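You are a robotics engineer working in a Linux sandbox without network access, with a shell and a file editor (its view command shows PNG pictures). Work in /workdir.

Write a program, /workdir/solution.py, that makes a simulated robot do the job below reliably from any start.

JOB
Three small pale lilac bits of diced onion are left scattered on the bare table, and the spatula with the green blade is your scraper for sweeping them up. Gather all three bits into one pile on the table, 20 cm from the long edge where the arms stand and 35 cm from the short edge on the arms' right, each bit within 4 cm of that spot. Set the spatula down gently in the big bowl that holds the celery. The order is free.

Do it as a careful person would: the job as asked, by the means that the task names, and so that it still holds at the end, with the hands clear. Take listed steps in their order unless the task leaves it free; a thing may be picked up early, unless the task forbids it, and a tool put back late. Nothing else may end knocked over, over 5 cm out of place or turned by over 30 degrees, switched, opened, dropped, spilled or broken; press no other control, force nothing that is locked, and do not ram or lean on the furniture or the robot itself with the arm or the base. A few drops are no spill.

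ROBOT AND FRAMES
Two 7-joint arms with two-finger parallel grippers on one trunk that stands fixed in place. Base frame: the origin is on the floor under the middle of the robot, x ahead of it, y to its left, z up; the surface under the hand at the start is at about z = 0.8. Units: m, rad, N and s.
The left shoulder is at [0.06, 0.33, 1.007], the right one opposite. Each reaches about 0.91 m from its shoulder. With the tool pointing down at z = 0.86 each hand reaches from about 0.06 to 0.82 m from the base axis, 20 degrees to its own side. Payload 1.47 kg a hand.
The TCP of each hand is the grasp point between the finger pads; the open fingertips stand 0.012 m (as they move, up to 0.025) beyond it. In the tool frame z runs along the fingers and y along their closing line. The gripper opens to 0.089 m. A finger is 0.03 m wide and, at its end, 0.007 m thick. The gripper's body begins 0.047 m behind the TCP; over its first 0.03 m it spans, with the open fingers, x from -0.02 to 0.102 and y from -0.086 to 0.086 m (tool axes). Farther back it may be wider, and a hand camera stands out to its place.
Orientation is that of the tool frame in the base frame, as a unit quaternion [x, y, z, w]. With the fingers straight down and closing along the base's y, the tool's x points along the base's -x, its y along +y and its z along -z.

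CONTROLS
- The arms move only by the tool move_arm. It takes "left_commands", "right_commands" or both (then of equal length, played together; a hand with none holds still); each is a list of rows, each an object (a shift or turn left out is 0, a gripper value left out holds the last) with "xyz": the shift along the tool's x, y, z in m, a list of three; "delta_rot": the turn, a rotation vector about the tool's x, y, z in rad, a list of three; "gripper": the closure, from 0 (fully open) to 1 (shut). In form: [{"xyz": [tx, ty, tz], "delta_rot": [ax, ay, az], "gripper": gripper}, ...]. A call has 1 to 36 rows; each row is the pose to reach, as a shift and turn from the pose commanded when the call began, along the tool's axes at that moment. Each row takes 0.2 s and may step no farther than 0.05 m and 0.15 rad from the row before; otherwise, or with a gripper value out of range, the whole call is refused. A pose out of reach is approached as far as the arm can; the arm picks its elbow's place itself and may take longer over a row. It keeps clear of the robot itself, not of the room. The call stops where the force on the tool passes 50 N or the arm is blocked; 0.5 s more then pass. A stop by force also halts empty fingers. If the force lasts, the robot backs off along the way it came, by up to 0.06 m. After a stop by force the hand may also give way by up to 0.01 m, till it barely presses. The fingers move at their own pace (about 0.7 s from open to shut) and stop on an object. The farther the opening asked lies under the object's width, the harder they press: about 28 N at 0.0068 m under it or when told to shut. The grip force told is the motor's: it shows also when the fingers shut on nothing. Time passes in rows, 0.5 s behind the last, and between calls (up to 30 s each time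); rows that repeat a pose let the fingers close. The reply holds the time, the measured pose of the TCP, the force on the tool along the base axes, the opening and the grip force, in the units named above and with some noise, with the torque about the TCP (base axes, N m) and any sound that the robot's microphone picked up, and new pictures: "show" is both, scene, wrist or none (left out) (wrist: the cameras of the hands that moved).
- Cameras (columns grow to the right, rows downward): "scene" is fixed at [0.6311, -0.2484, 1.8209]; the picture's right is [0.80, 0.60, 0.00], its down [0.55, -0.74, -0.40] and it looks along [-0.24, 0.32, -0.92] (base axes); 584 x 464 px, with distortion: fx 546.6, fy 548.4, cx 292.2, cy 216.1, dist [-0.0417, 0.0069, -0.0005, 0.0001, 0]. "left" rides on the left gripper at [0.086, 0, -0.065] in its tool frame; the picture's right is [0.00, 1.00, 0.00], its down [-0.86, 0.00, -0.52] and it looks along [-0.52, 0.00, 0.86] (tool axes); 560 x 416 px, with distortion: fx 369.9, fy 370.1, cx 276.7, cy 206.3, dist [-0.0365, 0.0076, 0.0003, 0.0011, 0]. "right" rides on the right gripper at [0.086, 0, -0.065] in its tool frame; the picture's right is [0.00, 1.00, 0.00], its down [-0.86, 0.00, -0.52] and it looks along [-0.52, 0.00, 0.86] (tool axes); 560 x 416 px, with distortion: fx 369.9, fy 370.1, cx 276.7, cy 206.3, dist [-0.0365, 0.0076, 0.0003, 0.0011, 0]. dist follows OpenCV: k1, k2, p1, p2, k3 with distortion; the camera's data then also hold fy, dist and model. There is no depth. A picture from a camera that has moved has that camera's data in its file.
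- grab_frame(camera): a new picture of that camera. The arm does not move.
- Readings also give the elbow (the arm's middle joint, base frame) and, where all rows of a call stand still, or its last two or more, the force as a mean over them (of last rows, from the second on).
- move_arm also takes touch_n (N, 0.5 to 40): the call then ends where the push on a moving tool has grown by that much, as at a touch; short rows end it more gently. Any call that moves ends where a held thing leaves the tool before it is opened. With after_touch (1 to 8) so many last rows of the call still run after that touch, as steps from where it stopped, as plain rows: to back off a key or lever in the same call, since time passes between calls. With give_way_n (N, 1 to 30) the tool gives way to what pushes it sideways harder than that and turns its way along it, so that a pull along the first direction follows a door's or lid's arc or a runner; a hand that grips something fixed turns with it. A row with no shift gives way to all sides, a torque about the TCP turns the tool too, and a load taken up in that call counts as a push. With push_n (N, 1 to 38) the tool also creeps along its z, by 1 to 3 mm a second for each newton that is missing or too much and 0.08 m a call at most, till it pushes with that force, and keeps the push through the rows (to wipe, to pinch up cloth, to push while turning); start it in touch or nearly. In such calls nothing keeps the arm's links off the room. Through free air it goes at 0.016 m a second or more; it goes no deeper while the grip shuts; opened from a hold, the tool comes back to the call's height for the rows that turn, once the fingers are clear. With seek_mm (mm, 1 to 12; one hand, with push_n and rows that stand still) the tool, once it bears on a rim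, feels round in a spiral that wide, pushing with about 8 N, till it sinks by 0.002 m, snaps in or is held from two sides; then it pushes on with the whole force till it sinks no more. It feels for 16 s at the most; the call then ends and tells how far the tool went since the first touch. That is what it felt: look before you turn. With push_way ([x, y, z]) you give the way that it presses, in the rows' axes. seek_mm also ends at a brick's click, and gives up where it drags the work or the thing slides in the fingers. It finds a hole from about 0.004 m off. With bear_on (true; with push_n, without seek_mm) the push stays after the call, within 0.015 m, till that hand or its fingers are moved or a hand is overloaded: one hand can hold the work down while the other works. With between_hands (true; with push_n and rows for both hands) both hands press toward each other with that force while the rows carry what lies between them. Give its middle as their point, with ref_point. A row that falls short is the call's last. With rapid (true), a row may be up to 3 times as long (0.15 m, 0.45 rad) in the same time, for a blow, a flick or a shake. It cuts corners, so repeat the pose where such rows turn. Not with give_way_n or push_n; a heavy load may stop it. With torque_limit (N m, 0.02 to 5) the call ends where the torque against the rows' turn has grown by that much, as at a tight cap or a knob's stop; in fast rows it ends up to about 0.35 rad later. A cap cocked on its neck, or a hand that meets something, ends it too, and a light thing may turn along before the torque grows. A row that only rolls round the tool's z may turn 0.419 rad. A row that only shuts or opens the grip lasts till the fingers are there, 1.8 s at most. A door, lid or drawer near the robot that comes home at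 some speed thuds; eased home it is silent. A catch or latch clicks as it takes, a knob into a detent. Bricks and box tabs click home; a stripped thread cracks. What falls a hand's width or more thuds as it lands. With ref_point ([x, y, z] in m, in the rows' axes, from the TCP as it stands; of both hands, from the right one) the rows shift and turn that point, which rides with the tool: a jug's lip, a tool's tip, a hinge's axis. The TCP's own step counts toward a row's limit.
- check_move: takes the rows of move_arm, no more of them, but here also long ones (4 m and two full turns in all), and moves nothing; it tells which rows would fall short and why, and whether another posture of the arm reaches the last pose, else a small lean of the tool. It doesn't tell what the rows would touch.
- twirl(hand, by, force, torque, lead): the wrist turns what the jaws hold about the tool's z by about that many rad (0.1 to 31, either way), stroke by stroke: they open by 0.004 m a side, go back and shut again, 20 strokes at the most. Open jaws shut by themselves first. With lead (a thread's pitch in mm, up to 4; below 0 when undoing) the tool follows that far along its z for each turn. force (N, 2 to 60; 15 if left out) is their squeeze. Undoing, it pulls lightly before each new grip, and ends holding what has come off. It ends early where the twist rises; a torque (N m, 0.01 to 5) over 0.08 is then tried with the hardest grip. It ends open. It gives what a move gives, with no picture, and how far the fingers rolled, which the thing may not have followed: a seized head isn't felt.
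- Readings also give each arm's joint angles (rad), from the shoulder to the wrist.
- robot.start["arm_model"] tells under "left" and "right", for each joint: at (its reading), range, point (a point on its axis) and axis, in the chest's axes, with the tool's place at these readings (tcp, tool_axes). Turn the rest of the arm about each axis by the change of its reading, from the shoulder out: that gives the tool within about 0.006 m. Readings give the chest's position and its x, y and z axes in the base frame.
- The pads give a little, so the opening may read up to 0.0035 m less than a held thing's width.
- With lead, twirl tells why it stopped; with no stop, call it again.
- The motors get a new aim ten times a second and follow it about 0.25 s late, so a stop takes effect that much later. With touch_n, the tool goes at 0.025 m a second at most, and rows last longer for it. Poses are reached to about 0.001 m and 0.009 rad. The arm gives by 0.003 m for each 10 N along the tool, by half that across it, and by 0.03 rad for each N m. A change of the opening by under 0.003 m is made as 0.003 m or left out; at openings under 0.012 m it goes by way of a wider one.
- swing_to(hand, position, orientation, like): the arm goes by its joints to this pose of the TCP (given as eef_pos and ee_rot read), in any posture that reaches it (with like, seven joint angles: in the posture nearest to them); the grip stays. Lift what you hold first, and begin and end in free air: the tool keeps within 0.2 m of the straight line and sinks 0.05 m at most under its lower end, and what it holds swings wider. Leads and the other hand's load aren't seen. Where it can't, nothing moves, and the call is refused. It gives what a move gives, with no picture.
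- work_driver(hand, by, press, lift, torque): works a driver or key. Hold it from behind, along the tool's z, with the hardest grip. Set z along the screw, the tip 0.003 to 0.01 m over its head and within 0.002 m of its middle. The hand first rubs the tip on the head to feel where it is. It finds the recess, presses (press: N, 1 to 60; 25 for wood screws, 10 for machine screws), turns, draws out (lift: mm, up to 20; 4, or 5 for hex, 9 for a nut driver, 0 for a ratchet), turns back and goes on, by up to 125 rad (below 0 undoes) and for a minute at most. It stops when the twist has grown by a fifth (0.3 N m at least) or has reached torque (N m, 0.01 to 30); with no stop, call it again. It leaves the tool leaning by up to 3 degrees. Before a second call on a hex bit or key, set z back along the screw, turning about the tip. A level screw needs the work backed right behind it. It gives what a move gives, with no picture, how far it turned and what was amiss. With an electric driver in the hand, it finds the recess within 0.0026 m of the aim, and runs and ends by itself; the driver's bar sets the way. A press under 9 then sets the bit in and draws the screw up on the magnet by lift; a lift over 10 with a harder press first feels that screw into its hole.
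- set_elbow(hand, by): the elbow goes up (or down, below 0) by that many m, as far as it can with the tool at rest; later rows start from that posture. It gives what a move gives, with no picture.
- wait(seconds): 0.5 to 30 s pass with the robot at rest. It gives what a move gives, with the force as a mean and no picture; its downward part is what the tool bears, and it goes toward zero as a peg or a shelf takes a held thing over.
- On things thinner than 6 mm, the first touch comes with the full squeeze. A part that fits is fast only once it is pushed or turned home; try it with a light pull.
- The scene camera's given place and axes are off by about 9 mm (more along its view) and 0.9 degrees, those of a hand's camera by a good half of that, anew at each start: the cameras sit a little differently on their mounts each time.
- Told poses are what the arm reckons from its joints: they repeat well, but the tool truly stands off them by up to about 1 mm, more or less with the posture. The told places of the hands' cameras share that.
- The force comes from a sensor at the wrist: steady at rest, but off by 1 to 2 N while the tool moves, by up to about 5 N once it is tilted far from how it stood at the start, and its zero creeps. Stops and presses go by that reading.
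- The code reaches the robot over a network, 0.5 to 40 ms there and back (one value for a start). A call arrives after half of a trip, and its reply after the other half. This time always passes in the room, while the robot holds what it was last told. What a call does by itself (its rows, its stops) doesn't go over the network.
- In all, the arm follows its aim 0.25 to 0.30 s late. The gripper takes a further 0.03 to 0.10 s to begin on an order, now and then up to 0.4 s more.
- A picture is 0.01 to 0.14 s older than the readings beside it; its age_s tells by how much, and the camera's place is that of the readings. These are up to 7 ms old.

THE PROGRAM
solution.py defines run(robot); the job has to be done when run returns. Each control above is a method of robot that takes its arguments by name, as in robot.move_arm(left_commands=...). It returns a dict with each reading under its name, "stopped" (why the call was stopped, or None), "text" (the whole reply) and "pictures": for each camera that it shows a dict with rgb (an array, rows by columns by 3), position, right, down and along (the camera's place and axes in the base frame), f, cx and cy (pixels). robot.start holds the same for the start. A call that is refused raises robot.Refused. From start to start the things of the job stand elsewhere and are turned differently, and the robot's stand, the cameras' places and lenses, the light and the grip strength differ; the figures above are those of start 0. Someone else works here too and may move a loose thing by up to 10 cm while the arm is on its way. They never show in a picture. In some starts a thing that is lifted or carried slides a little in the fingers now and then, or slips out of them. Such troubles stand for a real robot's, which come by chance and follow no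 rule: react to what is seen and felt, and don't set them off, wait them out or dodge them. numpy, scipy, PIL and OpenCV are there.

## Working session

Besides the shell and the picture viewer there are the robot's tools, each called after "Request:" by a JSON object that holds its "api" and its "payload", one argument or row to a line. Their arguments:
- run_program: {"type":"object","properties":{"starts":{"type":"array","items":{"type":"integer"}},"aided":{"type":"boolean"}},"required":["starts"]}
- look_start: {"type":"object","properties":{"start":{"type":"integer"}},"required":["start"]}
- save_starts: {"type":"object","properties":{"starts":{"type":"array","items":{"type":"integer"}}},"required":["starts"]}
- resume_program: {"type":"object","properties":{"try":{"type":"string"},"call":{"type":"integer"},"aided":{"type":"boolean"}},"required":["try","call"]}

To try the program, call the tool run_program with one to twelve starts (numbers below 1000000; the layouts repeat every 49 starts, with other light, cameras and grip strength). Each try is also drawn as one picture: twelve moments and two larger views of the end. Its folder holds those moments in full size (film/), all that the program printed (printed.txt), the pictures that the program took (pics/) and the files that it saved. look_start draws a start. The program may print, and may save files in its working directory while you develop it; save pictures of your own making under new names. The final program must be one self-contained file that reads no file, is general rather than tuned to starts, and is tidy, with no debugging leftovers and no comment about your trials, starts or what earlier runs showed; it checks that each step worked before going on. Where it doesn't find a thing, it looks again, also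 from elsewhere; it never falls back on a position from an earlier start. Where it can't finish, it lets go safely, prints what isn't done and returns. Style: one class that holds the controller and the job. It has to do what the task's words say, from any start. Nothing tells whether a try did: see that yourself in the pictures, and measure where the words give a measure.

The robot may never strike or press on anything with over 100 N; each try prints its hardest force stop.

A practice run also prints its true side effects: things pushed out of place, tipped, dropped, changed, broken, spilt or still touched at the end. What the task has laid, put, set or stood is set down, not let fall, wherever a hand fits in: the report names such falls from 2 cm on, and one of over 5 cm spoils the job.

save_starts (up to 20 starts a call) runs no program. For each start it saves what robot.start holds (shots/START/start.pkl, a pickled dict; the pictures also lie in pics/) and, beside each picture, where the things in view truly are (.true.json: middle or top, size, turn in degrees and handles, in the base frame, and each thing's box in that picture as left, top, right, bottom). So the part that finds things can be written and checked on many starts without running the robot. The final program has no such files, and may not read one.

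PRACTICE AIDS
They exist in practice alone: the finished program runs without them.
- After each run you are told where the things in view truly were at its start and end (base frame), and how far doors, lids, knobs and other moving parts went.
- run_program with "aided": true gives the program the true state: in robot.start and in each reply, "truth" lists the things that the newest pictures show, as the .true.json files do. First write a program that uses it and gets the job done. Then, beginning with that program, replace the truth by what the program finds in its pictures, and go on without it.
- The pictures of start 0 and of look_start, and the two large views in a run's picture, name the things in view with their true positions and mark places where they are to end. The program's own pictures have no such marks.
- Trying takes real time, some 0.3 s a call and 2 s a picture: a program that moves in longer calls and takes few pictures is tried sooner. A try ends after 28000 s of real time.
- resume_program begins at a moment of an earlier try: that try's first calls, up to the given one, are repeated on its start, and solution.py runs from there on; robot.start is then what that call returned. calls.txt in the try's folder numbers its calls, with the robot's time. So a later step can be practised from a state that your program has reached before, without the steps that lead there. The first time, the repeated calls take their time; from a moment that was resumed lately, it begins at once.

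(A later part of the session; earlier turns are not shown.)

```bash
cd /workdir; wc -l dev/p_*.py; cat dev/p_job.py
```

```text
   71 dev/p_dbg.py
  249 dev/p_find.py
  242 dev/p_find_v1.py
  600 dev/p_job.py
  523 dev/p_job_v1.py
  277 dev/p_vision.py
 1962 total


# ---------------------------------------------------------------- the job

class Trouble(Exception):
    """A step did not work. The job goes on from a new look at the whole table."""


class OnionSweep:
    """Drives the two arms through the job."""

    def __init__(self, robot):
        self.robot = robot
        self.state = robot.start
        self.mount = None           # how each hand's camera sits off its told place
        self.table = None
        self.spot = None
        self.bowl = None
        self.room = np.ones(MAP.shape[:2])      # distance from the other things on the table
        self.bits = []
        self.onion = None           # the area of all bits together
        self.spatula = None         # where it lies on the table
        self.holder = None          # the hand that holds it
        self.reach = REACHES[0]     # from the grip to the blade's tip
        self.neck = None            # where the blade began in the picture when it was taken up
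        self.droop = 0.0            # how far it has turned in the fingers since, blade down
        self.loose = False          # whether it has to be taken anew
        self.stowed = False
        self.searches = 0           # how often the table was searched for a missing bit

    # ------------------------------------------------------------ moving

    def pose(self, hand):
        heading, pitch, roll = Rotation.from_quat(self.state[hand + "_ee_rot"]).as_euler("ZYX")
        return np.array([*self.state[hand + "_eef_pos"], heading, -pitch, wrap(roll - np.pi)])

    def polar(self, hand):
        """The hand's polar pose, with its twist counted the way the last joint is wound."""
        polar = to_polar(hand, self.pose(hand))
        joint = SIDE[hand] * self.state[hand + "_joint angles"][6]
        polar[3] = joint + wrap(polar[3] - joint)
        return polar

    def rows(self, hand, poses):
        now = self.pose(hand)
        shifts = (poses[:, :3] - now[:3]) @ axes_of(now)
        turns = Rotation.from_matrix(axes_of(now).T @ axes_of(poses)).as_rotvec()
        for before, turn in zip(turns, turns[1:]):
            if length(turn - before) > np.pi:
                turn *= 1 - 2 * np.pi / length(turn)
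        return {hand + "_commands": [{"xyz": shift.tolist(), "delta_rot": turn.tolist()}
                                     for shift, turn in zip(shifts, turns)]}

    def follow(self, hand, poses, rows=22, **guard):
        """Go through the poses. Returns whether a touch ended the move."""
        for part in np.array_split(poses, -(-len(poses) // rows)):
            self.state = self.robot.move_arm(**self.rows(hand, part), **guard)
            if self.holder and self.state[self.holder + "_opening"] < HANDLE_HALF:
                self.holder = None
                raise Trouble("the spatula slipped out of the fingers")
            stopped = self.state["stopped"]
            if stopped and guard and "force" in stopped:
                return True
            if stopped or length(self.pose(hand)[:3] - part[-1, :3]) > 0.012:
                raise Trouble(f"the {hand} hand did not get there: {stopped or 'out of reach'}")
        return False

    def go(self, hand, pose, step=0.035, **guard):
        return self.follow(hand, straight(self.pose(hand), pose, step), **guard)

    def lower(self, hand, height, force):
        """Feel the way down, to `height` at most. Returns whether something was touched."""
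        pose = self.pose(hand)
        return self.go(hand, raised(pose, height - pose[2]), step=0.0012, rows=36, touch_n=force)

    def grip(self, hand, closure):
        self.state = self.robot.move_arm(**{hand + "_commands": [{"gripper": closure}]})

    def raise_elbow(self, hand):
        """Bring the elbow back over the line from the shoulder to the wrist if it has swung aside."""
        aside = unit(self.polar(hand)[1] + np.pi / 2) @ (self.state[hand + "_elbow"] - SHOULDER[hand])[:2]
        if abs(aside) > 0.2:
            self.state = self.robot.set_elbow(hand=hand, by=0.2)
            dbg(self, "elbow", aside, self.state[hand + "_elbow"], self.state[hand + "_joint angles"])

    def park(self, hand):
        """Take an empty hand out of the way, and straighten its posture if the arm has wound itself up."""
        side, joints = SIDE[hand], self.state[hand + "_joint angles"]
        place = np.array([0.2, 0.65 * side, 1.15, -0.5 * side, 0.3, 0])
        wound = max(abs(joints[2]), abs(joints[4])) > 1.7 or joints[5] < 0
        there = length(self.pose(hand)[:3] - place[:3]) < 0.02
        if wound or not (there or self.choose(hand, place[None, None]) is not None):
            self.go(hand, raised(self.pose(hand), max(1.12 - self.pose(hand)[2], 0)))
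            self.state = self.robot.swing_to(
                hand=hand, position=place[:3].tolist(), like=[-1.3, -0.4, 0, 1.9, 0, 1.6, -1.8],
                orientation=Rotation.from_matrix(axes_of(place)).as_quat().tolist())
            dbg(self, "swing", hand, joints, self.state[hand + "_joint angles"])

    # ------------------------------------------------------------ keeping clear

    def along_spatula(self, distance):
        """The point of the held spatula that far from the blade's tip, in the tool frame."""
        arm = np.asarray(distance - self.reach)[..., None]
        return arm * [np.cos(self.droop), 0, -np.sin(self.droop)] + [0, 0, BLADE_LEVEL]

    def spheres(self, poses, holding):
        """The middles and radii of spheres that stand for a hand and the spatula in it."""
        spheres = HAND_SPHERES
        if holding:
            along, aside = np.array([(0.005, 1), (0.005, -1), (0.05, 1), (0.05, -1), (0.09, 1), (0.09, -1),
                                     (0.18, 0), (0.225, 0), (LENGTH, 0)]).T
            middles = self.along_spatula(along) + np.outer(aside, [0, BLADE_HALF, 0])
            spheres = np.vstack([spheres, np.column_stack([middles, HANDLE_HALF * (aside == 0)])])
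        return poses[..., None, :3] + spheres[:, :3] @ np.swapaxes(axes_of(poses), -1, -2), spheres[:, 3]

    def gap(self, points, bowl=True):
        """How far points are from the robot's posts and from what stands on the table."""
        xy, z = points[..., :2], points[..., 2]
        cell = np.clip(np.round((xy - MAP[0, 0]) / MAP_CELL).astype(int), 0, np.array(self.room.shape) - 1)
        gaps = [np.hypot(self.room[cell[..., 0], cell[..., 1]], np.maximum(z - TALL, 0))]
        gaps += [length(xy - post) - radius for post, radius in POSTS]
        if self.bowl:
            beside = length(xy - self.bowl["xy"]) - BOWL_RADIUS + 0.25 * np.maximum(BOWL_RIM - z, 0)
            gaps.append(np.hypot(np.maximum(beside, 0 if bowl else -1), np.maximum(z - BOWL_RIM, 0)))
        return np.min(gaps, axis=0)

    def clearance(self, poses, holding):
        """The least gap. The arm keeps its hand off the shoulders by itself, but not the spatula."""
        middles, radii = self.spheres(poses, holding)
        gaps, held = self.gap(middles), np.arange(len(radii)) >= len(HAND_SPHERES)
        for shoulder in SHOULDER.values():
            housing = np.hypot(np.maximum(length(middles[..., :2] - shoulder[:2]) - HOUSING_RADIUS, 0),
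                               np.maximum(HOUSING_BOTTOM - middles[..., 2], 0))
            gaps = np.where(held, np.minimum(gaps, housing), gaps)
        return (gaps - radii).min(axis=-1)

    def headroom(self, poses, holding):
        middles, radii = self.spheres(poses, holding)
        return (middles[..., 2] - radii - TABLE).min(axis=-1)

    def route(self, hand, goal):
        """Poses that lead up as far as needed, round the shoulder and down to the goal; or None."""
        now, holding = self.pose(hand), hand == self.holder
        ends = np.array([self.polar(hand), to_polar(hand, goal)])
        clear = min(0.03, self.clearance(np.array([now, goal]), holding).min() - 0.001)

        def round_about(start, end, easing):
            def path(share):
                polar = start + share * (end - start)
                ease = easing * np.sin(np.pi / 2 * np.minimum(4 * np.minimum(share, 1 - share), 1))
                return from_polar(hand, polar + ease * [1, 0, 0, 0, 1, 1] * ([0.48, 0, 0, 0, 0.25, 0] - polar))
            return in_rows(path)

        for level in ends[:, 2].min() + np.arange(0, 0.3, 0.015):
            start, end = ends + np.maximum(level - ends[:, 2:3], 0) * [0, 0, 1, 0, 0, 0]
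            for easing in (0, 0.5, 1):
                across = round_about(start, end, easing)
                poses = np.vstack([straight(now, from_polar(hand, start)), across,
                                   straight(across[-1], goal)])
                if (self.clearance(poses, holding).min() > clear and spare_reach(hand, across).min() > -0.015
                        and self.headroom(across, holding).min() > 0.018):
                    return poses
        return None

    def in_reach(self, hand, poses):
        some = poses[np.unique(np.linspace(0, len(poses) - 1, 30).round().astype(int))]
        return "fall short" not in self.robot.check_move(**self.rows(hand, some))["text"]

    def choose(self, hand, plans, cost=0.0, go=True):
        """Of several series of poses, find the cheapest that the arm can do, and go to its first pose."""
        twist = to_polar(hand, plans[:, 0])[:, 3]
        cost = cost + strain(hand, plans) + 0.15 * np.abs(twist - self.polar(hand)[3])
        if hand == self.holder:
            cost += 8 * np.maximum(0.1 - on_table(self.table, plans[..., :2]).min(axis=1), 0)
        for _ in range(min(len(plans), 30)):
            best = cost.argmin()
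            if np.isinf(cost[best]):
                break
            route = self.route(hand, plans[best, 0])
            if route is not None and self.in_reach(hand, np.vstack([route, plans[best, 1:]])):
                if go:
                    self.follow(hand, route)
                    self.raise_elbow(hand)
                return best
            cost = cost + 0.3 * (np.abs(twist - twist[best]) < 0.15)
            cost[best] = np.inf
        return None

    # ------------------------------------------------------------ looking

    def look(self, hand):
        picture = self.robot.grab_frame(camera=hand)["pictures"][hand]
        view = dict(make_view(picture, self.state[hand + "_opening"], hand == self.holder), hand=hand)
        if self.mount:
            view = remount(view, self.mount[hand])
        if hand == self.holder:
            self.check_grip(view)
        return view

    def in_sight(self, eye, place):
        """Whether nothing stands between the eye and a place."""
        line = place + np.linspace(0.1, 0.7, 9)[:, None] * (eye[..., None, :] - place)
        return self.gap(line).min(axis=-1) > 0.012

    def look_at(self, hand, place, finder, before=None, looks=3):
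        """What the finder makes of a close picture of a place, taken from other sides while it finds nothing.

        The first picture is taken on the way to the pose `before`. The table is seen past a held handle.
        """
        holding = hand == self.holder
        turn, pitch, aside, height = combinations_of(
            np.radians(np.arange(0, 360, 15)), np.radians([20, 33, 46, 58]),
            [-0.42, 0.42] if holding and place[2] == TABLE else [0], [0.22, 0.25, 0.28, 0.33])
        rays = axes_of(np.column_stack([turn, pitch, 0 * turn])) @ (np.outer(aside, [0, 1, 0]) + SIGHT)[..., None]
        eyes = place + rays[..., 0] * height[:, None] / rays[:, 2]
        poses = pose_with(CAMERA, eyes, turn, pitch)
        cost = 2 * height + np.abs(pitch - 0.55) + length(poses[:, :2] - self.pose(hand)[:2])
        if before is not None:
            cost += 0.4 * np.abs(to_polar(hand, poses)[:, 3] - to_polar(hand, before)[3])
        fits = ((self.clearance(poses, holding) > 0.025) & (self.headroom(poses, holding) > 0.025)
                & self.in_sight(eyes, place))
        for _ in range(looks):
            best = self.choose(hand, poses[:, None], np.where(fits, cost, np.inf))
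            if best is None:
                break
            found = finder(self.look(hand))
            if found:
                return found
            cost += 3 * (np.abs(wrap(turn - turn[best])) < 0.9) - 4 * height
        return None

    def look_for_bits(self, xy, before=None):
        """Returns whether all bits are accounted for after a look at that place."""
        return self.look_at(self.holder, at_height(xy, TABLE), self.note_bits, before, looks=1)

    def note_bits(self, view):
        """Let a picture replace what was known of the table that it shows. Returns whether no bit is missing."""
        def shown(bit, margin):
            return sees(view, bit["xy"], margin)[0] and self.in_sight(view["position"], at_height(bit["xy"], TABLE))

        def on_spatula(bit):
            if self.holder or not self.spatula:
                return False
            ends = self.spatula["neck"] + np.outer([0.03, BLADE - 0.025], unit(self.spatula["angle"]))
            return segment_distance(bit["xy"], *ends) < BLADE_HALF

        found = [bit for bit in find_bits(view)
                 if on_table(self.table, bit["xy"]) > 0 and shown(bit, 0.005) and not on_spatula(bit)
                 and min(length(bit["xy"] - shoulder[:2]) for shoulder in SHOULDER.values()) < 0.8]
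        kept = [dict(bit, fresh=False) for bit in self.bits if not shown(bit, 0.025)]
        self.bits = kept + [dict(bit, fresh=bool(self.holder)) for bit in found
                            if all(length(bit["points"][::4, None] - old["points"]).min() > 0.001 for old in kept)]
        if self.onion is None and len(self.bits) == BIT_COUNT:
            self.onion = sum(bit["area"] for bit in self.bits)
        return self.all_bits_seen()

    def all_bits_seen(self):
        area = sum(bit["area"] for bit in self.bits)
        return len(self.bits) >= BIT_COUNT or (self.onion is not None and area > 0.8 * self.onion)

    def strays(self):
        """The bits that are not yet in the pile, the nearest first."""
        return sorted((bit for bit in self.bits if length(bit["points"] - self.spot).max() > 0.031),
                      key=lambda bit: length(bit["xy"] - self.spot))

    def survey(self):
        """Look the table over with both hands, and again from elsewhere while something is missing."""
        views = []
        for shift in ((0, 0, 0), (0.03, 0.1, -0.06), (-0.04, -0.1, 0.05)):
            for hand in ("right", "left"):
                self.park(OTHER[hand])
                self.grip(hand, 0.0)
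                for xy in SURVEY[hand]:
                    pose = pose_with(CAMERA, at_height(xy, 1.25) + shift, -SIDE[hand] * np.pi / 2, 0.49)
                    if self.choose(hand, pose[None, None]) is not None:
                        views.append(self.look(hand))
            if self.mount is None:
< truncated lines 286-316 >
...views)

    def lying_spatula(self, view):
        found = find_spatula(view)
        return found if found and length(found["neck"] - self.bowl["xy"]) > BOWL_RADIUS else None

    # ------------------------------------------------------------ the spatula

    def plan_grasp(self, hand, go):
        """A grasp of the handle and its distance from the tip, or None."""
        reach, skew = combinations_of(REACHES, np.radians([0, -7, 7, -14, 14, -21, 21]))
        neck, angle = self.spatula["neck"], self.spatula["angle"]
        places = neck + (BLADE - reach)[:, None] * unit(angle)
        grasps = pose_with([0, 0, FINGERTIP], at_height(places, TABLE), angle + np.pi + skew)
        cost = 40 * (reach - REACHES[0]) + 8 * np.abs(skew)
        for bit in self.bits:
            cost += 3 * (length(places - bit["xy"]) < 0.045)
        cost[self.clearance(grasps, False) < 0.004] = np.inf
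        best = self.choose(hand, np.stack([raised(grasps, 0.045), grasps], axis=1), cost, go)
        return None if best is None else (grasps[best], reach[best])

    def pick(self, hand):
        """Take the spatula by its handle, close to the blade. Returns whether that worked."""
        self.park(OTHER[hand])
        self.grip(hand, HALF_OPEN)
        for _ in range(5):
            neck, ahead = self.spatula["neck"], unit(self.spatula["angle"])
            plan = self.plan_grasp(hand, go=False)
            found = plan and self.look_at(hand, at_height(neck + 0.06 * ahead, TABLE), self.lying_spatula, plan[0])
            dbg(self, "hover", hand, plan, found)
            if not found:
                return False
            self.spatula = found
            plan = length(found["neck"] - neck) < 0.015 and self.plan_grasp(hand, go=True)
            if plan and self.take_up(hand, *plan):
                for along in (0.05, -0.08):
                    if not self.all_bits_seen():
                        self.look_for_bits(neck + along * ahead)
                return True
        return False

    def take_up(self, hand, grasp, reach):
        """Close the fingers on the handle and lift it. Returns False, with the hand up, if it is not there."""
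        self.go(hand, raised(grasp, 0.025))
        if self.lower(hand, grasp[2] - 0.006, 4) and self.pose(hand)[2] < grasp[2] + 0.004:
            self.go(hand, raised(self.pose(hand), 0.002))
            self.grip(hand, 1.0)
            neck = neck_in_hand(self.look(hand), self.pose(hand))
            makeshift = reach > REACHES[1] or abs(wrap(grasp[3] + np.pi - self.spatula["angle"])) > 0.15
            dbg(self, "closed", self.state[hand + "_opening"], reach, neck, makeshift)
            if (abs(self.state[hand + "_opening"] - 2 * HANDLE_HALF) < 0.004
                    and (makeshift if neck is None else abs(neck + NECK_SEEN - reach) < 0.008)):
                self.holder, self.spatula = hand, None
                self.reach, self.neck, self.droop, self.loose = reach, neck, 0.0, makeshift
                self.go(hand, raised(self.pose(hand), 0.03))
                return True
            self.grip(hand, HALF_OPEN)
        dbg(self, "missed", self.pose(hand)[2] - grasp[2])
        self.go(hand, raised(self.pose(hand), 0.06))
        return False

    def check_grip(self, view):
        """Follow the spatula as it turns in the fingers: its blade then seems to begin closer by."""
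        neck = neck_in_hand(view, self.pose(self.holder))
        if neck is None or self.neck is None:
            self.loose = True
        else:
            self.droop = 16 * (self.neck - neck) if abs(self.neck - neck) > 0.003 else 0.0
            self.loose |= abs(self.droop) > 0.18
        dbg(self, "neck", neck)

    def release(self, hand, lift):
        self.holder = None
        self.grip(hand, 0.72)
        self.grip(hand, HALF_OPEN)
        self.go(hand, raised(self.pose(hand), lift), step=0.015)

    def lay_down(self, taker):
        """Lay the spatula on free table, where the hand `taker` can take it up again."""
        hand = self.holder
        x, y, heading = combinations_of(np.arange(0.26, 0.6, 0.03), np.arange(-0.21, 0.3, 0.03),
                                        np.radians(np.arange(0, 360, 20)))
        places = np.column_stack([x, y])
        poses = pose_with([0, 0, FINGERTIP], at_height(places, TABLE), heading)
        tips, ends = (places + (along - self.reach) * unit(heading) for along in (0, LENGTH))
        room = np.min([segment_distance(xy, tips, ends) - 0.05 for xy in [self.spot] + [bit["xy"] for bit in self.bits]]
                      + [on_table(self.table, tips) - 0.03, on_table(self.table, ends) - 0.03,
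                         self.clearance(poses, True) - 0.02], axis=0)
        cost = (3 * length(places - BETWEEN_HANDS) + 20 * np.maximum(0.04 - room, 0)
                + 3 * (spare_reach(taker, raised(poses, 0.045)) < 0.03))
        best = self.choose(hand, np.stack([raised(poses, 0.06), poses], axis=1), np.where(room > 0, cost, np.inf))
        if best is None:
            raise Trouble("there is no room to lay the spatula down")
        for _ in range(4):
            if not self.lower(hand, poses[best, 2] - 0.004, 4) or self.pose(hand)[2] < poses[best, 2] + 0.006:
                break
        self.spatula = {"neck": tips[best] + BLADE * unit(heading[best]), "angle": heading[best] + np.pi}
        self.release(hand, 0.06)

    # ------------------------------------------------------------ sweeping

    def strokes(self, bit):
        """Ways to sweep a bit toward the spot: their poses, their costs and where they leave it.

        Drawing the blade after its handle holds the bit best, so such strokes may be longer.
        """
        way = self.spot - bit["xy"]
        veer, push, slope, behind = combinations_of(
            np.radians([0, -10, 10, -20, 20, -32, 32, -45, 45, -65, 65, -90, 90]), [0, 1],
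            np.radians([36, 42, 48, 55, 62, 69]), [0.008, 0.014, 0.022])
        ahead = unit(bearing(way) + veer)
        travel = np.maximum(length(way) * np.cos(veer), min(0.07, 0.7 * length(way)))
        travel /= np.ceil(travel / np.where(push, 0.15, 0.26))
        starts = bit["xy"] - ahead * (((bit["xy"] - bit["points"]) @ ahead.T).max(axis=0) + behind)[:, None]
        goals = bit["xy"] + ahead * travel[:, None]
        heap = sum(other["area"] for other in self.bits if other is bit or length(other["xy"] - self.spot) < 0.025)
        ends = goals - ahead * 0.9 * np.sqrt(heap)
        track = starts[:, None] + np.linspace(0, 1, 7)[:, None] * (ends - starts)[:, None]
        heading = bearing(ahead) + np.pi * push
        poses = pose_with(self.along_spatula(0), at_height(track, TABLE), heading[:, None], slope[:, None] - self.droop)
        plans = np.concatenate([raised(poses[:, :1], 0.025), poses, raised(poses[:, -1:], 0.025)], axis=1)
        clear = self.clearance(plans, True).min(axis=1)
        cost = ((veer != 0) + 2.5 * np.abs(veer) + 0.7 * push + 2 * np.abs(slope - np.where(push, 0.78, 0.96))
                + 40 * (0.022 - behind) + 30 * np.maximum(0.03 - clear, 0))
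        edge = BLADE_HALF * unit(heading + np.pi / 2)
        for other in self.bits:
            if other is not bit:
                cost += 2 * (segment_distance(other["xy"], starts - edge, starts + edge) < 0.015)
        fits = (clear > 0.006) & (on_table(self.table, starts) > -0.002) & (on_table(self.table, goals) > 0.02)
        return plans, np.where(fits, cost, np.inf), goals

    def suits(self, hand, bit):
        """Whether a hand has a good stroke for a bit, or at least no worse one than the other hand."""
        plans, cost, _ = self.strokes(bit)
        own, other = (np.min(cost + strain(arm, plans)) for arm in (hand, OTHER[hand]))
        return own < max(3.6, other + 0.5)

    def sweep(self, bit):
        """One stroke with a look before and after it. Returns False if the holder cannot make one."""
        hand = self.holder
        plans, cost, goals = self.strokes(bit)
        best = self.choose(hand, plans, cost, go=bit["fresh"])
        if best is None:
            return False
        if not bit["fresh"]:
            bit["fresh"] = True
            self.look_for_bits(bit["xy"], plans[best, 0])
            return True
        start, end = plans[best, 1], plans[best, -2]
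        self.go(hand, raised(start, 0.012), step=0.007)
        touched = self.lower(hand, start[2] - 0.012, 1.5)
        error = self.pose(hand)[2] - start[2]
        dbg(self, "stroke", bit, plans[best], cost[best], touched, error)
        if not touched or abs(error) > 0.007:
            self.loose, bit["fresh"] = True, False
            self.go(hand, raised(self.pose(hand), 0.025))
            return True
        self.bits = [other for other in self.bits if other is not bit]
        error += 0.0006
        self.go(hand, raised(start, error))
        if (end - start)[:2] @ unit(start[3]) > 0:      # a trailing blade cannot dig in
            self.go(hand, raised(end, error), step=0.01, rows=36)
        elif self.go(hand, raised(end, error), step=0.005, rows=20, touch_n=8):
            dbg(self, "caught", self.state["text"])
            self.go(hand, raised(self.pose(hand), 0.025))
            raise Trouble("the blade caught on something")
        dbg(self, "end", raised(end, error))
        back = raised(end + 0.012 * (start - end) / length((start - end)[:3]), error + 0.002)
        self.follow(hand, np.array([back, raised(back, 0.01), raised(back, 0.025)]))
        for share in (0, 0.5, 1):
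            if self.look_for_bits(goals[best] + share * (bit["xy"] - goals[best])):
                break
        dbg(self, "bits", goals[best], start, end)
        return True

    # ------------------------------------------------------------ the bowl

    def over_bowl(self):
        """Go over the place where the blade would lie across the celery and the handle on the rim."""
        middle = self.bowl["xy"]
        heading, roll, steeper, past = combinations_of(
            np.radians(np.arange(0, 360, 7.5)), np.radians(np.arange(-42, 43, 7)), np.radians([0, 3, 6]), [0.06, 0.07])
        rest = CELERY_TOP + 0.003 + BLADE_HALF * np.abs(np.sin(roll))
        slope = np.arctan2(BOWL_RIM + THICK / 2 - rest, BOWL_RADIUS) + steeper
        tips = at_height(middle - past[:, None] * unit(heading), rest - past * np.tan(slope))
        poses = pose_with(self.along_spatula(0), tips, heading, slope - self.droop, roll)
        middles, radii = self.spheres(poses, False)
        crossing = np.abs(np.sin(heading - self.bowl["stalk"]))
        cost = 2 * np.abs(roll) + 6 * steeper + 2 * (1 - crossing) + 10 * (0.07 - past)
        fits = (crossing > 0.5) & ((self.gap(middles, bowl=False) - radii).min(axis=1) > 0.004)
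        plans = np.stack([raised(poses, BOWL_RIM + 0.02 - tips[:, 2].min()), poses], axis=1)
        return plans, np.where(fits, cost, np.inf)

    def stow(self):
        """Lay the spatula in the bowl, if its grip is still sound. Returns False if it is out of reach."""
        hand = self.holder
        if self.choose(hand, *self.over_bowl(), go=False) is None:
            return False
        rim = self.look_at(hand, at_height(self.bowl["xy"], BOWL_RIM), lambda view: find_rim(view, self.bowl["xy"], 0.11))
        dbg(self, "rim", rim and (rim["xy"] - self.bowl["xy"]).round(3), rim and rim["score"])
        if not rim:
            raise Trouble("the bowl is no longer where it was")
        self.bowl["xy"] = rim["xy"]
        if self.loose:
            return True
        plans, cost = self.over_bowl()
        best = self.choose(hand, plans, cost)
        if best is None:
            return False
        dbg(self, "bowl", plans[best, 1], cost[best], None)
        pose = plans[best, 1]
        touched = (self.go(hand, raised(pose, 0.03), step=0.005, touch_n=4)
                   or self.lower(hand, pose[2] - 0.02, 1.5))
        dbg(self, "rest", touched, self.pose(hand)[2] - pose[2])
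        if not touched or self.pose(hand)[2] > pose[2] + 0.02:
            self.go(hand, plans[best, 0])
            raise Trouble("the spatula did not come to rest in the bowl")
        self.release(hand, 0.08)
        if not self.look_at(hand, at_height(rim["xy"], BOWL_RIM), lambda view: handle_in_bowl(view, rim["xy"])):
            raise Trouble("the spatula does not show in the bowl")
        self.stowed = True
        return True

    # ------------------------------------------------------------ the whole job

    def work(self):
        if self.holder:
            self.lay_down(self.holder)
        self.survey()
        hand = "left" if all(self.suits("left", bit) for bit in self.strays()) else "right"
        handovers = 0
        for _ in range(60):
            if self.stowed:
                return
            if not self.holder:
                if not (self.pick(hand) or self.pick(OTHER[hand])):
                    raise Trouble("neither hand got hold of the spatula")
                continue
            strays = self.strays()
            mine = [bit for bit in strays if handovers > 1 or self.suits(self.holder, bit)]
            if self.loose:
                dbg(self, "reseat", self.droop)
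                hand = self.holder
                self.lay_down(hand)
            elif not strays and not self.all_bits_seen() and self.searches < 2:
                self.searches += 1
                raise Trouble("a bit is missing")
            elif any(self.sweep(bit) for bit in mine) if strays else self.stow():
                handovers = 0
            elif handovers < 4:
                hand, handovers = OTHER[self.holder], handovers + 1
                dbg(self, "handover")
                self.lay_down(hand)
            else:
                raise Trouble("neither hand can go on")
        raise Trouble("the work is not getting on")

    def check_pile(self):
        self.bits = []
        for hand in ("right", "left"):
            self.park(OTHER[hand])
            if self.look_at(hand, at_height(self.spot, TABLE), self.note_bits, looks=2):
                return

    def attempt(self, step, *arguments):
        """Run a step. Returns whether it went without trouble."""
        try:
            step(*arguments)
            return True
        except (Trouble, self.robot.Refused) as trouble:
            print("Trouble:", trouble)
            dbg(self, "trouble", trouble)
            return False

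    def run(self):
        for _ in range(10):
            if self.attempt(self.work):
                break
        if self.holder:
            self.attempt(self.lay_down, self.holder)
        if self.spot is not None:
            self.attempt(self.check_pile)
        for hand in SIDE:
            self.attempt(self.park, hand)
        if self.strays() or not self.all_bits_seen():
            print("Not done: not all three bits are seen at the spot.")
        if not self.stowed:
            print("Not done: the spatula is not in the bowl.")
        dbg(self, "done")


def run(robot):
    OnionSweep(robot).run()
```

```bash
cd /workdir; cat dev/p_dbg.py; cat dev/lg.sh; cat dev/mk.sh; cat dev/ed.py; ls runs | tail -15
```

```text
import pickle
_log = open('log.txt', 'w')
def P(*a, loud=False):
    print(*a, file=_log, flush=True)
    if loud: print(*a)
_shots = []
_look = OnionSweep.look
def _look2(self, hand):
    grab = self.robot.grab_frame
    got = {}
    class Proxy:
        def __getattr__(_, k): return getattr(robot, k)
        def grab_frame(_, **k):
            got.update(grab(**k)); return got
    robot = self.robot; self.robot = Proxy()
    try:
        v = _look(self, hand)
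    finally:
        self.robot = robot
    _shots.append((str(self.state['clock']), hand, v, {'pose': self.pose(hand), 'holder': self.holder, 'truth': got.get('truth'), 'tip': self.along_spatula(0), 'droop': self.droop}))
    return v
OnionSweep.look = _look2
_reach = OnionSweep.in_reach
def _reach2(self, hand, poses):
    some = poses[np.unique(np.linspace(0, len(poses) - 1, 30).round().astype(int))]
    t = self.robot.check_move(**self.rows(hand, some))["text"]
    if "fall short" in t:
        P('  reject', hand, np.round(to_polar(hand, poses[-1]), 2).tolist(), t[28:150].replace('\n', ' '))
    return "fall short" not in t
OnionSweep.in_reach = _reach2
_follow = OnionSweep.follow
def _follow2(self, hand, poses, *a, **k):
    if self.state['clock'] > 1600:
        dbg(self, 'done'); raise SystemExit('TOO LONG')
    try:
        return _follow(self, hand, poses, *a, **k)
    finally:
        if len(poses) > 5 and not k: P('    q', hand, R(self.polar(hand), 2), R(self.state[hand + '_joint angles'], 1), R(self.state[hand + '_elbow'], 2))
OnionSweep.follow = _follow2
def R(a, n=3):
    return np.round(np.array(a, float), n).tolist()
def dbg(self, what, *a):
    t = 't%.0f' % self.state['clock']
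    bits = [(R(b['xy']), round(b['area'] * 1e6)) for b in self.bits]
    if what == 'stock':
        P(t, 'stock corner', R(self.table[0]), R(self.table[1]), 'bowl', R(self.bowl['xy']), 'spat', self.spatula and (R(self.spatula['neck']), round(np.degrees(self.spatula['angle'])), R(self.spatula['score'], 2)), bits)
    elif what == 'hover':
        P(t, 'hover', a[0], a[1] and a[1][1], a[2] and (R(a[2]['neck']), round(np.degrees(a[2]['angle'])), R(a[2]['score'], 2)))
    elif what == 'neck':
        P(t, 'neck', a[0] and R(a[0], 4), 'droop', R(self.droop, 2), 'open', self.state[self.holder + '_opening'])
    elif what == 'stroke':
        bit, plan, cost, touched, error = a
        d = plan[-2, :2] - plan[1, :2]
        P(t, 'stroke', self.holder, R(bit['xy']), 'len %.2f rel %d slope %d cost %.1f' % (length(d), np.degrees(wrap(plan[0, 3] - bearing(d))), np.degrees(plan[0, 4]), cost), touched, 'err %.4f' % error)
    elif what == 'end':
        p = self.pose(self.holder)
        P(t, 'end', R(p[:3] - a[0][:3], 4), R(wrap(p[3:] - a[0][3:]), 4), self.state[self.holder + '_contact_force'])
    elif what == 'bits':
        P(t, 'bits', bits)
        d = a[2][:2] - a[1][:2]
        P(t, 'RES', 'push' if d @ unit(a[1][3]) < 0 else 'pull', round(np.degrees(a[1][4] + self.droop)), 'len %.2f miss %.3f' % (length(d), min(length(b['points'] - a[0]).min() for b in self.bits) if self.bits else 9), self.all_bits_seen())
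    elif what == 'bowl':
        P(t, 'bowl', R(np.degrees(a[0][3:]), 0), R(a[1], 2), a[2] and (R(a[2]['xy'] - self.bowl['xy']), R(a[2]['score'], 2)))
    elif what in ('done', 'trouble'):
        pickle.dump(_shots, open('shots.pkl', 'wb'))
        P(t, what, len(_shots), bits if what == 'done' else a[0])
        if what == 'done': print('ok' if self.stowed else 'NOT STOWED', 'spot', R(self.spot), 'shots', len(_shots), 'share %.2f' % (sum(b['area'] for b in self.bits) / (self.onion or 1)), 'far %.3f' % max(length(b['points'] - self.spot).max() for b in self.bits))
    else:
        P(t, what, *[round(float(x), 4) if isinstance(x, float) else x for x in a])
for r in "$@"; do echo "== $r"; grep -v -e '    q' -e ' end ' /workdir/runs/$r/log.txt | sed -E 's/, /,/g; s/ tip \[([^,]*),0.0,/ tip [\1,/; s/ open .*//; s/ cost / c/; s/stroke //' | awk '/reject/{n++; if(n>1) next} !/reject/{n=0} / neck /{k=$3; if(k==last) next; last=k; printf "  [%s neck %s]",$1,$3; next} / bits /{next} {print substr($0,1,170)}'; done
cd /workdir/dev && cat p_vision.py p_find.py p_job.py p_dbg.py > ../solution.py && python3 -c "exec(open('../solution.py').read())"
class F:
    def __init__(s, name): s.name = name; s.s = open(name).read()
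    def sub(s, old, new):
        assert s.s.count(old) == 1, (s.s.count(old), old)
        s.s = s.s.replace(old, new); open(s.name, 'w').write(s.s)
    def between(s, start, end, new):
        i = s.s.index(start); j = s.s.index(end, i)
        s.s = s.s[:i] + new + s.s[j:]; open(s.name, 'w').write(s.s)
023_start95
023_start96
023_start97
024_start49
024_start51
024_start52
024_start53
024_start55
024_start56
024_start58
024_start62
024_start65
024_start68
024_start78
024_start87
```

```bash
cd /workdir; sed -n 283,320p dev/p_job.py; cat dev/p_vision.py
```

```text
                return
        for name, thing in (("table's edges", self.table), ("bowl", self.bowl), ("onion", self.bits),
                            ("spatula", self.spatula or self.stowed)):
            if not thing:
                raise Trouble(f"the {name} could not be found")

    def take_stock(self, views):
        def best(finds):
            return max(filter(None, finds), key=lambda find: find["score"], default=None)

        self.table = self.table or find_table(views)
        self.bowl = best(find_bowl(view) for view in views) or self.bowl
        if not self.table or not self.bowl:
            return
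        corner, angle = self.table
        self.spot = corner + SPOT[0] * unit(angle) + SPOT[1] * unit(angle + np.pi / 2)
        others = standing_things(views, self.table) & (length(MAP - self.bowl["xy"]) > BOWL_RADIUS + 0.07)
        if others.any():
            self.room = MAP_CELL * ndimage.distance_transform_edt(~others)
        self.spatula = best(self.lying_spatula(view) for view in views)
        self.bits = []
        for view in views:
            self.note_bits(view)
        if self.bits and not self.strays() and not self.spatula:
            self.stowed = any(handle_in_bowl(view, self.bowl["xy"]) for view in views)
        dbg(self, "stock", views)

    def lying_spatula(self, view):
        found = find_spatula(view)
        return found if found and length(found["neck"] - self.bowl["xy"]) > BOWL_RADIUS else None

    # ------------------------------------------------------------ the spatula

    def plan_grasp(self, hand, go):
        """A grasp of the handle and its distance from the tip, or None."""
        reach, skew = combinations_of(REACHES, np.radians([0, -7, 7, -14, 14, -21, 21]))
        neck, angle = self.spatula["neck"], self.spatula["angle"]
        places = neck + (BLADE - reach)[:, None] * unit(angle)
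"""Sweep three bits of onion into a pile with the spatula, then lay the spatula in the bowl."""
import itertools

import cv2
import numpy as np
from scipy import ndimage
from scipy.optimize import least_squares, minimize
from scipy.spatial.transform import Rotation

TABLE = 0.8
SPOT = (0.20, 0.35)             # the pile's distance from the near and from the right edge
SIDE = {"left": 1, "right": -1}
OTHER = {"left": "right", "right": "left"}

CAMERA = np.array([0.086, 0.0, -0.065])
SIGHT = np.array([-0.45, 0.0, 0.89])    # a line of sight well clear of the fingers, in the tool frame
SHOULDER = {hand: np.array([0.06, 0.33 * side, 1.007]) for hand, side in SIDE.items()}
UPPER_ARM, FOREARM, FOREARM_KINK, WRIST_OFFSET, WRIST = 0.298, 0.351, 0.222, 0.076, 0.247
STRETCH, TWIST = (0.13, 0.645), 3.0
FINGERTIP, HALF_OPEN = 0.0235, 0.5
POSTS = [((0.06, 0.33), 0.065), ((0.06, -0.33), 0.065), ((0.0, 0.0), 0.045)]
HOUSING_RADIUS, HOUSING_BOTTOM = 0.145, 0.95    # what a shoulder's housing sweeps as it turns
HAND_SPHERES = np.array([[0, 0.022, 0.004, 0.02], [0, -0.022, 0.004, 0.02], [0, 0.035, -0.03, 0.025],
                         [0, -0.035, -0.03, 0.025], [0, 0.045, -0.065, 0.03], [0, -0.045, -0.065, 0.03],
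                         [0.08, 0, -0.075, 0.036], [0, 0, -0.11, 0.05], [0, 0, -0.17, 0.055],
                         [0, 0, -0.24, 0.06], [0, 0, -0.3, 0.06]])
BETWEEN_HANDS = np.array([0.42, 0.05])
SURVEY = {"left": [(0.42, 0.14), (0.66, 0.16), (0.56, 0.42), (0.30, 0.36)],
          "right": [(0.30, -0.06), (0.44, -0.2), (0.64, -0.08), (0.58, -0.36), (0.44, -0.46), (0.28, -0.38)]}

BIT_COUNT = 3
BIT_AREA = (60e-6, 700e-6)      # from the smallest bit to all three in a heap
BLADE, BLADE_HALF, HANDLE_HALF, LENGTH, THICK = 0.108, 0.027, 0.0085, 0.272, 0.013
REACHES = [0.133, 0.143, 0.16, 0.18]    # where the handle may be taken, measured from the tip
NECK_SEEN = 0.113               # from the tip to where the green seems to begin in the hand
BLADE_LEVEL = 0.02              # the held blade's place along the fingers
BOWL_RADIUS, BOWL_RIM = 0.127, TABLE + 0.099
CELERY_TOP = TABLE + 0.05
TALL = TABLE + 0.175            # height allowed for whatever else stands on the table


# ---------------------------------------------------------------- geometry

def unit(angle):
    return np.stack([np.cos(angle), np.sin(angle)], axis=-1)


def bearing(vector):
    return np.arctan2(vector[..., 1], vector[..., 0])


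def length(vector):
    return np.linalg.norm(vector, axis=-1)


def wrap(angle):
    return (angle + np.pi) % (2 * np.pi) - np.pi


def at_height(xy, z):
    xy = np.asarray(xy, float)
    return np.concatenate([xy, np.broadcast_to(z, xy.shape[:-1])[..., None]], axis=-1)


def combinations_of(*choices):
    """Every combination of the choices, as one flat array for each of them."""
    return [part.ravel() for part in np.meshgrid(*choices, indexing="ij")]


def lattice(origin, xs, ys, angle=0.0):
    """Points of a plane grid, rows along `angle` and columns to the left of it."""
    return origin + xs[:, None, None] * unit(angle) + ys[None, :, None] * unit(angle + np.pi / 2)


def axes_of(pose):
    """Tool axes of a pose [x, y, z, heading, pitch, roll].

    With no pitch or roll the fingers point down and the tool's x, the camera's side, lies along
    the heading. Pitch swings the fingers toward the heading; roll turns them about the tool's x.
    """
    angles = pose[..., -3:] * [1, -1, 1] + [0, 0, np.pi]
    return Rotation.from_euler("ZYX", angles.reshape(-1, 3)).as_matrix().reshape(angles.shape + (3,))


def pose_with(point, place, heading, pitch=0.0, roll=0.0):
    """The pose that brings `point`, given in the tool frame, to `place`."""
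    angles = np.stack(np.broadcast_arrays(heading, pitch, roll), axis=-1).astype(float)
    position = place - (axes_of(angles) @ np.asarray(point, float)[..., None])[..., 0]
    return np.concatenate(np.broadcast_arrays(position, angles), axis=-1)


def raised(pose, height):
    return pose + [0, 0, height, 0, 0, 0]


def segment_distance(points, start, end):
    line = end - start
    share = np.clip(np.sum((points - start) * line, axis=-1) / np.sum(line * line, axis=-1), 0, 1)
    return length(points - start - share[..., None] * line)


def to_polar(hand, pose):
    """A pose about the shoulder: the wrist's radius, azimuth, height and twist, then pitch and roll."""
    wrist = pose[..., :3] - WRIST * axes_of(pose)[..., 2] - SHOULDER[hand]
    azimuth = bearing(wrist)
    return np.stack([length(wrist[..., :2]), azimuth, wrist[..., 2], wrap(pose[..., 3] - azimuth),
                     pose[..., 4], pose[..., 5]], axis=-1)


def from_polar(hand, polar):
    radius, azimuth, height, twist, pitch, roll = np.moveaxis(polar, -1, 0)
    wrist = SHOULDER[hand] + at_height(radius[..., None] * unit(azimuth), height)
    return pose_with([0, 0, -WRIST], wrist, azimuth + twist, pitch, roll)


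def spare_reach(hand, pose):
    """About how far, in m, a pose lies inside what the arm can do with its elbow up.

    The limits are the arm's stretch, the last joint's ends, and the fingers coming in line with
    the forearm, where the wrist would flip over.
    """
    def normal(vector):
        return vector / np.maximum(length(vector), 1e-9)[..., None]

    axes = axes_of(pose)
    fingers = axes[..., 2]
    wrist = pose[..., :3] - WRIST * fingers - SHOULDER[hand]
    joint = wrist - WRIST_OFFSET * normal(np.cross(np.cross(fingers, wrist), fingers))
    stretch = length(joint)
    fold = np.arccos(np.clip((FOREARM ** 2 + stretch ** 2 - UPPER_ARM ** 2) / (2 * FOREARM * stretch), -1, 1))
    rise = np.arcsin(joint[..., 2] / stretch) - fold - FOREARM_KINK
    forearm = at_height(np.cos(rise)[..., None] * unit(bearing(joint)), np.sin(rise))
    level = at_height(unit(bearing(joint) + np.pi / 2), 0)
    aside, under = (np.sum(fingers * axis, axis=-1) for axis in (level, np.cross(level, forearm)))
    twist = np.arctan2(*(np.sum(forearm * axes[..., k], axis=-1) for k in (1, 0)))
    return np.min([STRETCH[1] - stretch, stretch - STRETCH[0], 0.1 * (TWIST - np.abs(twist)),
                   0.2 * (np.hypot(aside, under) - 0.48), 0.2 * under], axis=0)


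def strain(hand, plans):
    """The cost of series of poses for coming close to the arm's limits."""
    spare = spare_reach(hand, plans).min(axis=1)
    return np.where(spare > 0, 15 * np.maximum(0.04 - spare, 0), np.inf)


def in_rows(path, step=0.035, turn=0.13):
    """A path, given as a function of 0 to 1, cut into poses that are one row apart."""
    fine = path(np.linspace(0, 1, 25)[:, None])
    turns = Rotation.from_matrix(axes_of(fine))
    largest = max(length(np.diff(fine[:, :3], axis=0)).max() / step,
                  (turns[:-1].inv() * turns[1:]).magnitude().max() / turn)
    return path(np.linspace(0, 1, int(24 * largest) + 2)[1:, None])


def straight(start, end, step=0.035):
    change = np.r_[end[:3] - start[:3], wrap(end[3:] - start[3:])]
    return in_rows(lambda share: start + share * change, step)


# ---------------------------------------------------------------- pictures

def camera_axes(view):
    return np.column_stack([view["right"], view["down"], view["along"]])


def project(view, points):
    local = (points - view["position"]) @ camera_axes(view)
    depth = np.maximum(local[..., 2], 1e-3)
    x, y = np.clip(local[..., 0] / depth, -1.5, 1.5), np.clip(local[..., 1] / depth, -1.5, 1.5)
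    k1, k2, p1, p2, k3 = view["dist"]
    r = x * x + y * y
    gain = 1 + r * (k1 + r * (k2 + r * k3))
    u = (x * gain + 2 * p1 * x * y + p2 * (r + 2 * x * x)) * view["f"] + view["cx"]
    v = (y * gain + 2 * p2 * x * y + p1 * (r + 2 * y * y)) * view["fy"] + view["cy"]
    return u.astype(np.float32), v.astype(np.float32)


def sample(view, points):
    """Colours at a grid of points in space, and where the camera has a free sight of them."""
    u, v = project(view, points)
    colour = cv2.remap(view["rgb"], u, v, cv2.INTER_LINEAR, borderMode=cv2.BORDER_REPLICATE)
    return colour.astype(np.float32) + 1, cv2.remap(view["clear"], u, v, cv2.INTER_NEAREST) > 0


def sees(view, xy, margin=0.015):
    ring = margin * unit(np.arange(8) * np.pi / 4)
    return sample(view, at_height(np.reshape(xy, (-1, 1, 2)) + ring, TABLE))[1].all(axis=1)


def make_view(picture, opening, holding):
    """A hand camera's picture, with the part that the fingers and the handle leave clear."""
    view = dict(picture)
    tool = dict(view, position=CAMERA, right=[0, 1, 0], down=[-0.856, 0, -0.517],
                along=[-0.517, 0, 0.856])
    inner, reach = opening / 2 - 0.005, 0.029 - 0.13 * opening
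    parts = [[((-0.02, 0.02), (side * inner, side * (inner + 0.018)), (reach,)),
              ((-0.02, 0.02), (side * inner, side * (inner + 0.028)), (-0.03,))] for side in (1, -1)]
    if holding:
        parts += [[((-0.02, 0.12), (-0.016, 0.016), (0.012, 0.03))], [((-0.02, 0.02), (-0.06, 0.06), (-0.03, -0.005))]]
    clear = np.zeros(view["rgb"].shape[:2], np.uint8)
    clear[2:-2, 2:-2] = 1
    for boxes in parts:
        corners = np.array([corner for box in boxes for corner in itertools.product(*box)])
        cv2.fillConvexPoly(clear, cv2.convexHull(np.column_stack(project(tool, corners)).astype(np.int32)), 0)
    view["clear"] = clear
    return view


def remount(view, error):
    """The view with its camera shifted and turned by `error`, given in the camera's axes."""
    axes = camera_axes(view)
    right, down, along = (axes @ Rotation.from_rotvec(error[3:]).as_matrix()).T
    return dict(view, position=view["position"] + axes @ error[:3], right=right, down=down, along=along)


def carry_over(view, other, xy):
    """Where table points seen in `view` lie if its picture was truly taken as `other`."""
    rays = (at_height(xy, TABLE) - view["position"]) @ camera_axes(view) @ camera_axes(other).T
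    return other["position"][:2] + rays[:, :2] * (TABLE - other["position"][2]) / rays[:, 2:]


def grain(colour, sigma):
    light = np.log(colour.mean(axis=2) + 8)
    return cv2.GaussianBlur(light, (0, 0), 0.8) - cv2.GaussianBlur(light, (0, 0), sigma)


def parabola_peak(left, middle, right):
    return 0.5 * (left - right) / min(left - 2 * middle + right, -1e-9)


def match_grain(first, second, half=20, slack=18):
    """Pairs of cells that show the same wood in two top views."""
    (image, seen), (other, other_seen) = first, second
    wide = half + slack
    usable = (ndimage.minimum_filter(seen, 2 * half + 1, mode="constant")
              & ndimage.minimum_filter(other_seen, 2 * wide + 1, mode="constant"))
    pairs = []
    for i, j in np.argwhere(usable[::half, ::half]) * half:
        score = cv2.matchTemplate(other[i - wide:i + wide + 1, j - wide:j + wide + 1],
                                  image[i - half:i + half + 1, j - half:j + half + 1],
                                  cv2.TM_CCOEFF_NORMED)
        a, b = np.unravel_index(score.argmax(), score.shape)
        if score[a, b] < 0.55 or min(a, b) == 0 or max(a, b) == 2 * slack:
            continue
        fine = parabola_peak(*score[a - 1:a + 2, b]), parabola_peak(*score[a, b - 1:b + 2])
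        best = score[a, b]
        score[max(a - 4, 0):a + 5, max(b - 4, 0):b + 5] = -1
        if best - score.max() > 0.04:
            pairs.append([(i, j), (i + a - slack + fine[0], j + b - slack + fine[1])])
    return np.array(pairs)


def mount_errors(views, cell=0.0015):
    """How each hand's camera sits off its told place, from the wood grain in overlapping views."""
    corner = np.array([0.15, -0.6])
    grid = at_height(lattice(corner, np.arange(0, 0.75, cell), np.arange(0, 1.3, cell)), TABLE)
    tops = [(grain(colour, 6), seen) for colour, seen in (sample(view, grid) for view in views)]
    links = []
    for i, j in itertools.combinations(range(len(views)), 2):
        pairs = match_grain(tops[i], tops[j])
        if len(pairs):
            links.append((i, j, corner + cell * pairs[:, 0], corner + cell * pairs[:, 1]))
    spread = np.repeat([0.003, 0.006], 3)

    def errors(guess):
        return {"left": guess[:6] * spread, "right": guess[6:] * spread}

    def misfit(guess):
        true = [remount(view, errors(guess)[view["hand"]]) for view in views]
        gaps = [carry_over(views[i], true[i], a) - carry_over(views[j], true[j], b)
                for i, j, a, b in links]
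        return np.concatenate([gap.ravel() / 0.002 for gap in gaps] + [guess])

    guess = np.zeros(12)
    for loss, scale in (("soft_l1", 1.0), ("cauchy", 0.7)):
        guess = least_squares(misfit, guess, loss=loss, f_scale=scale).x
    return errors(guess)
```

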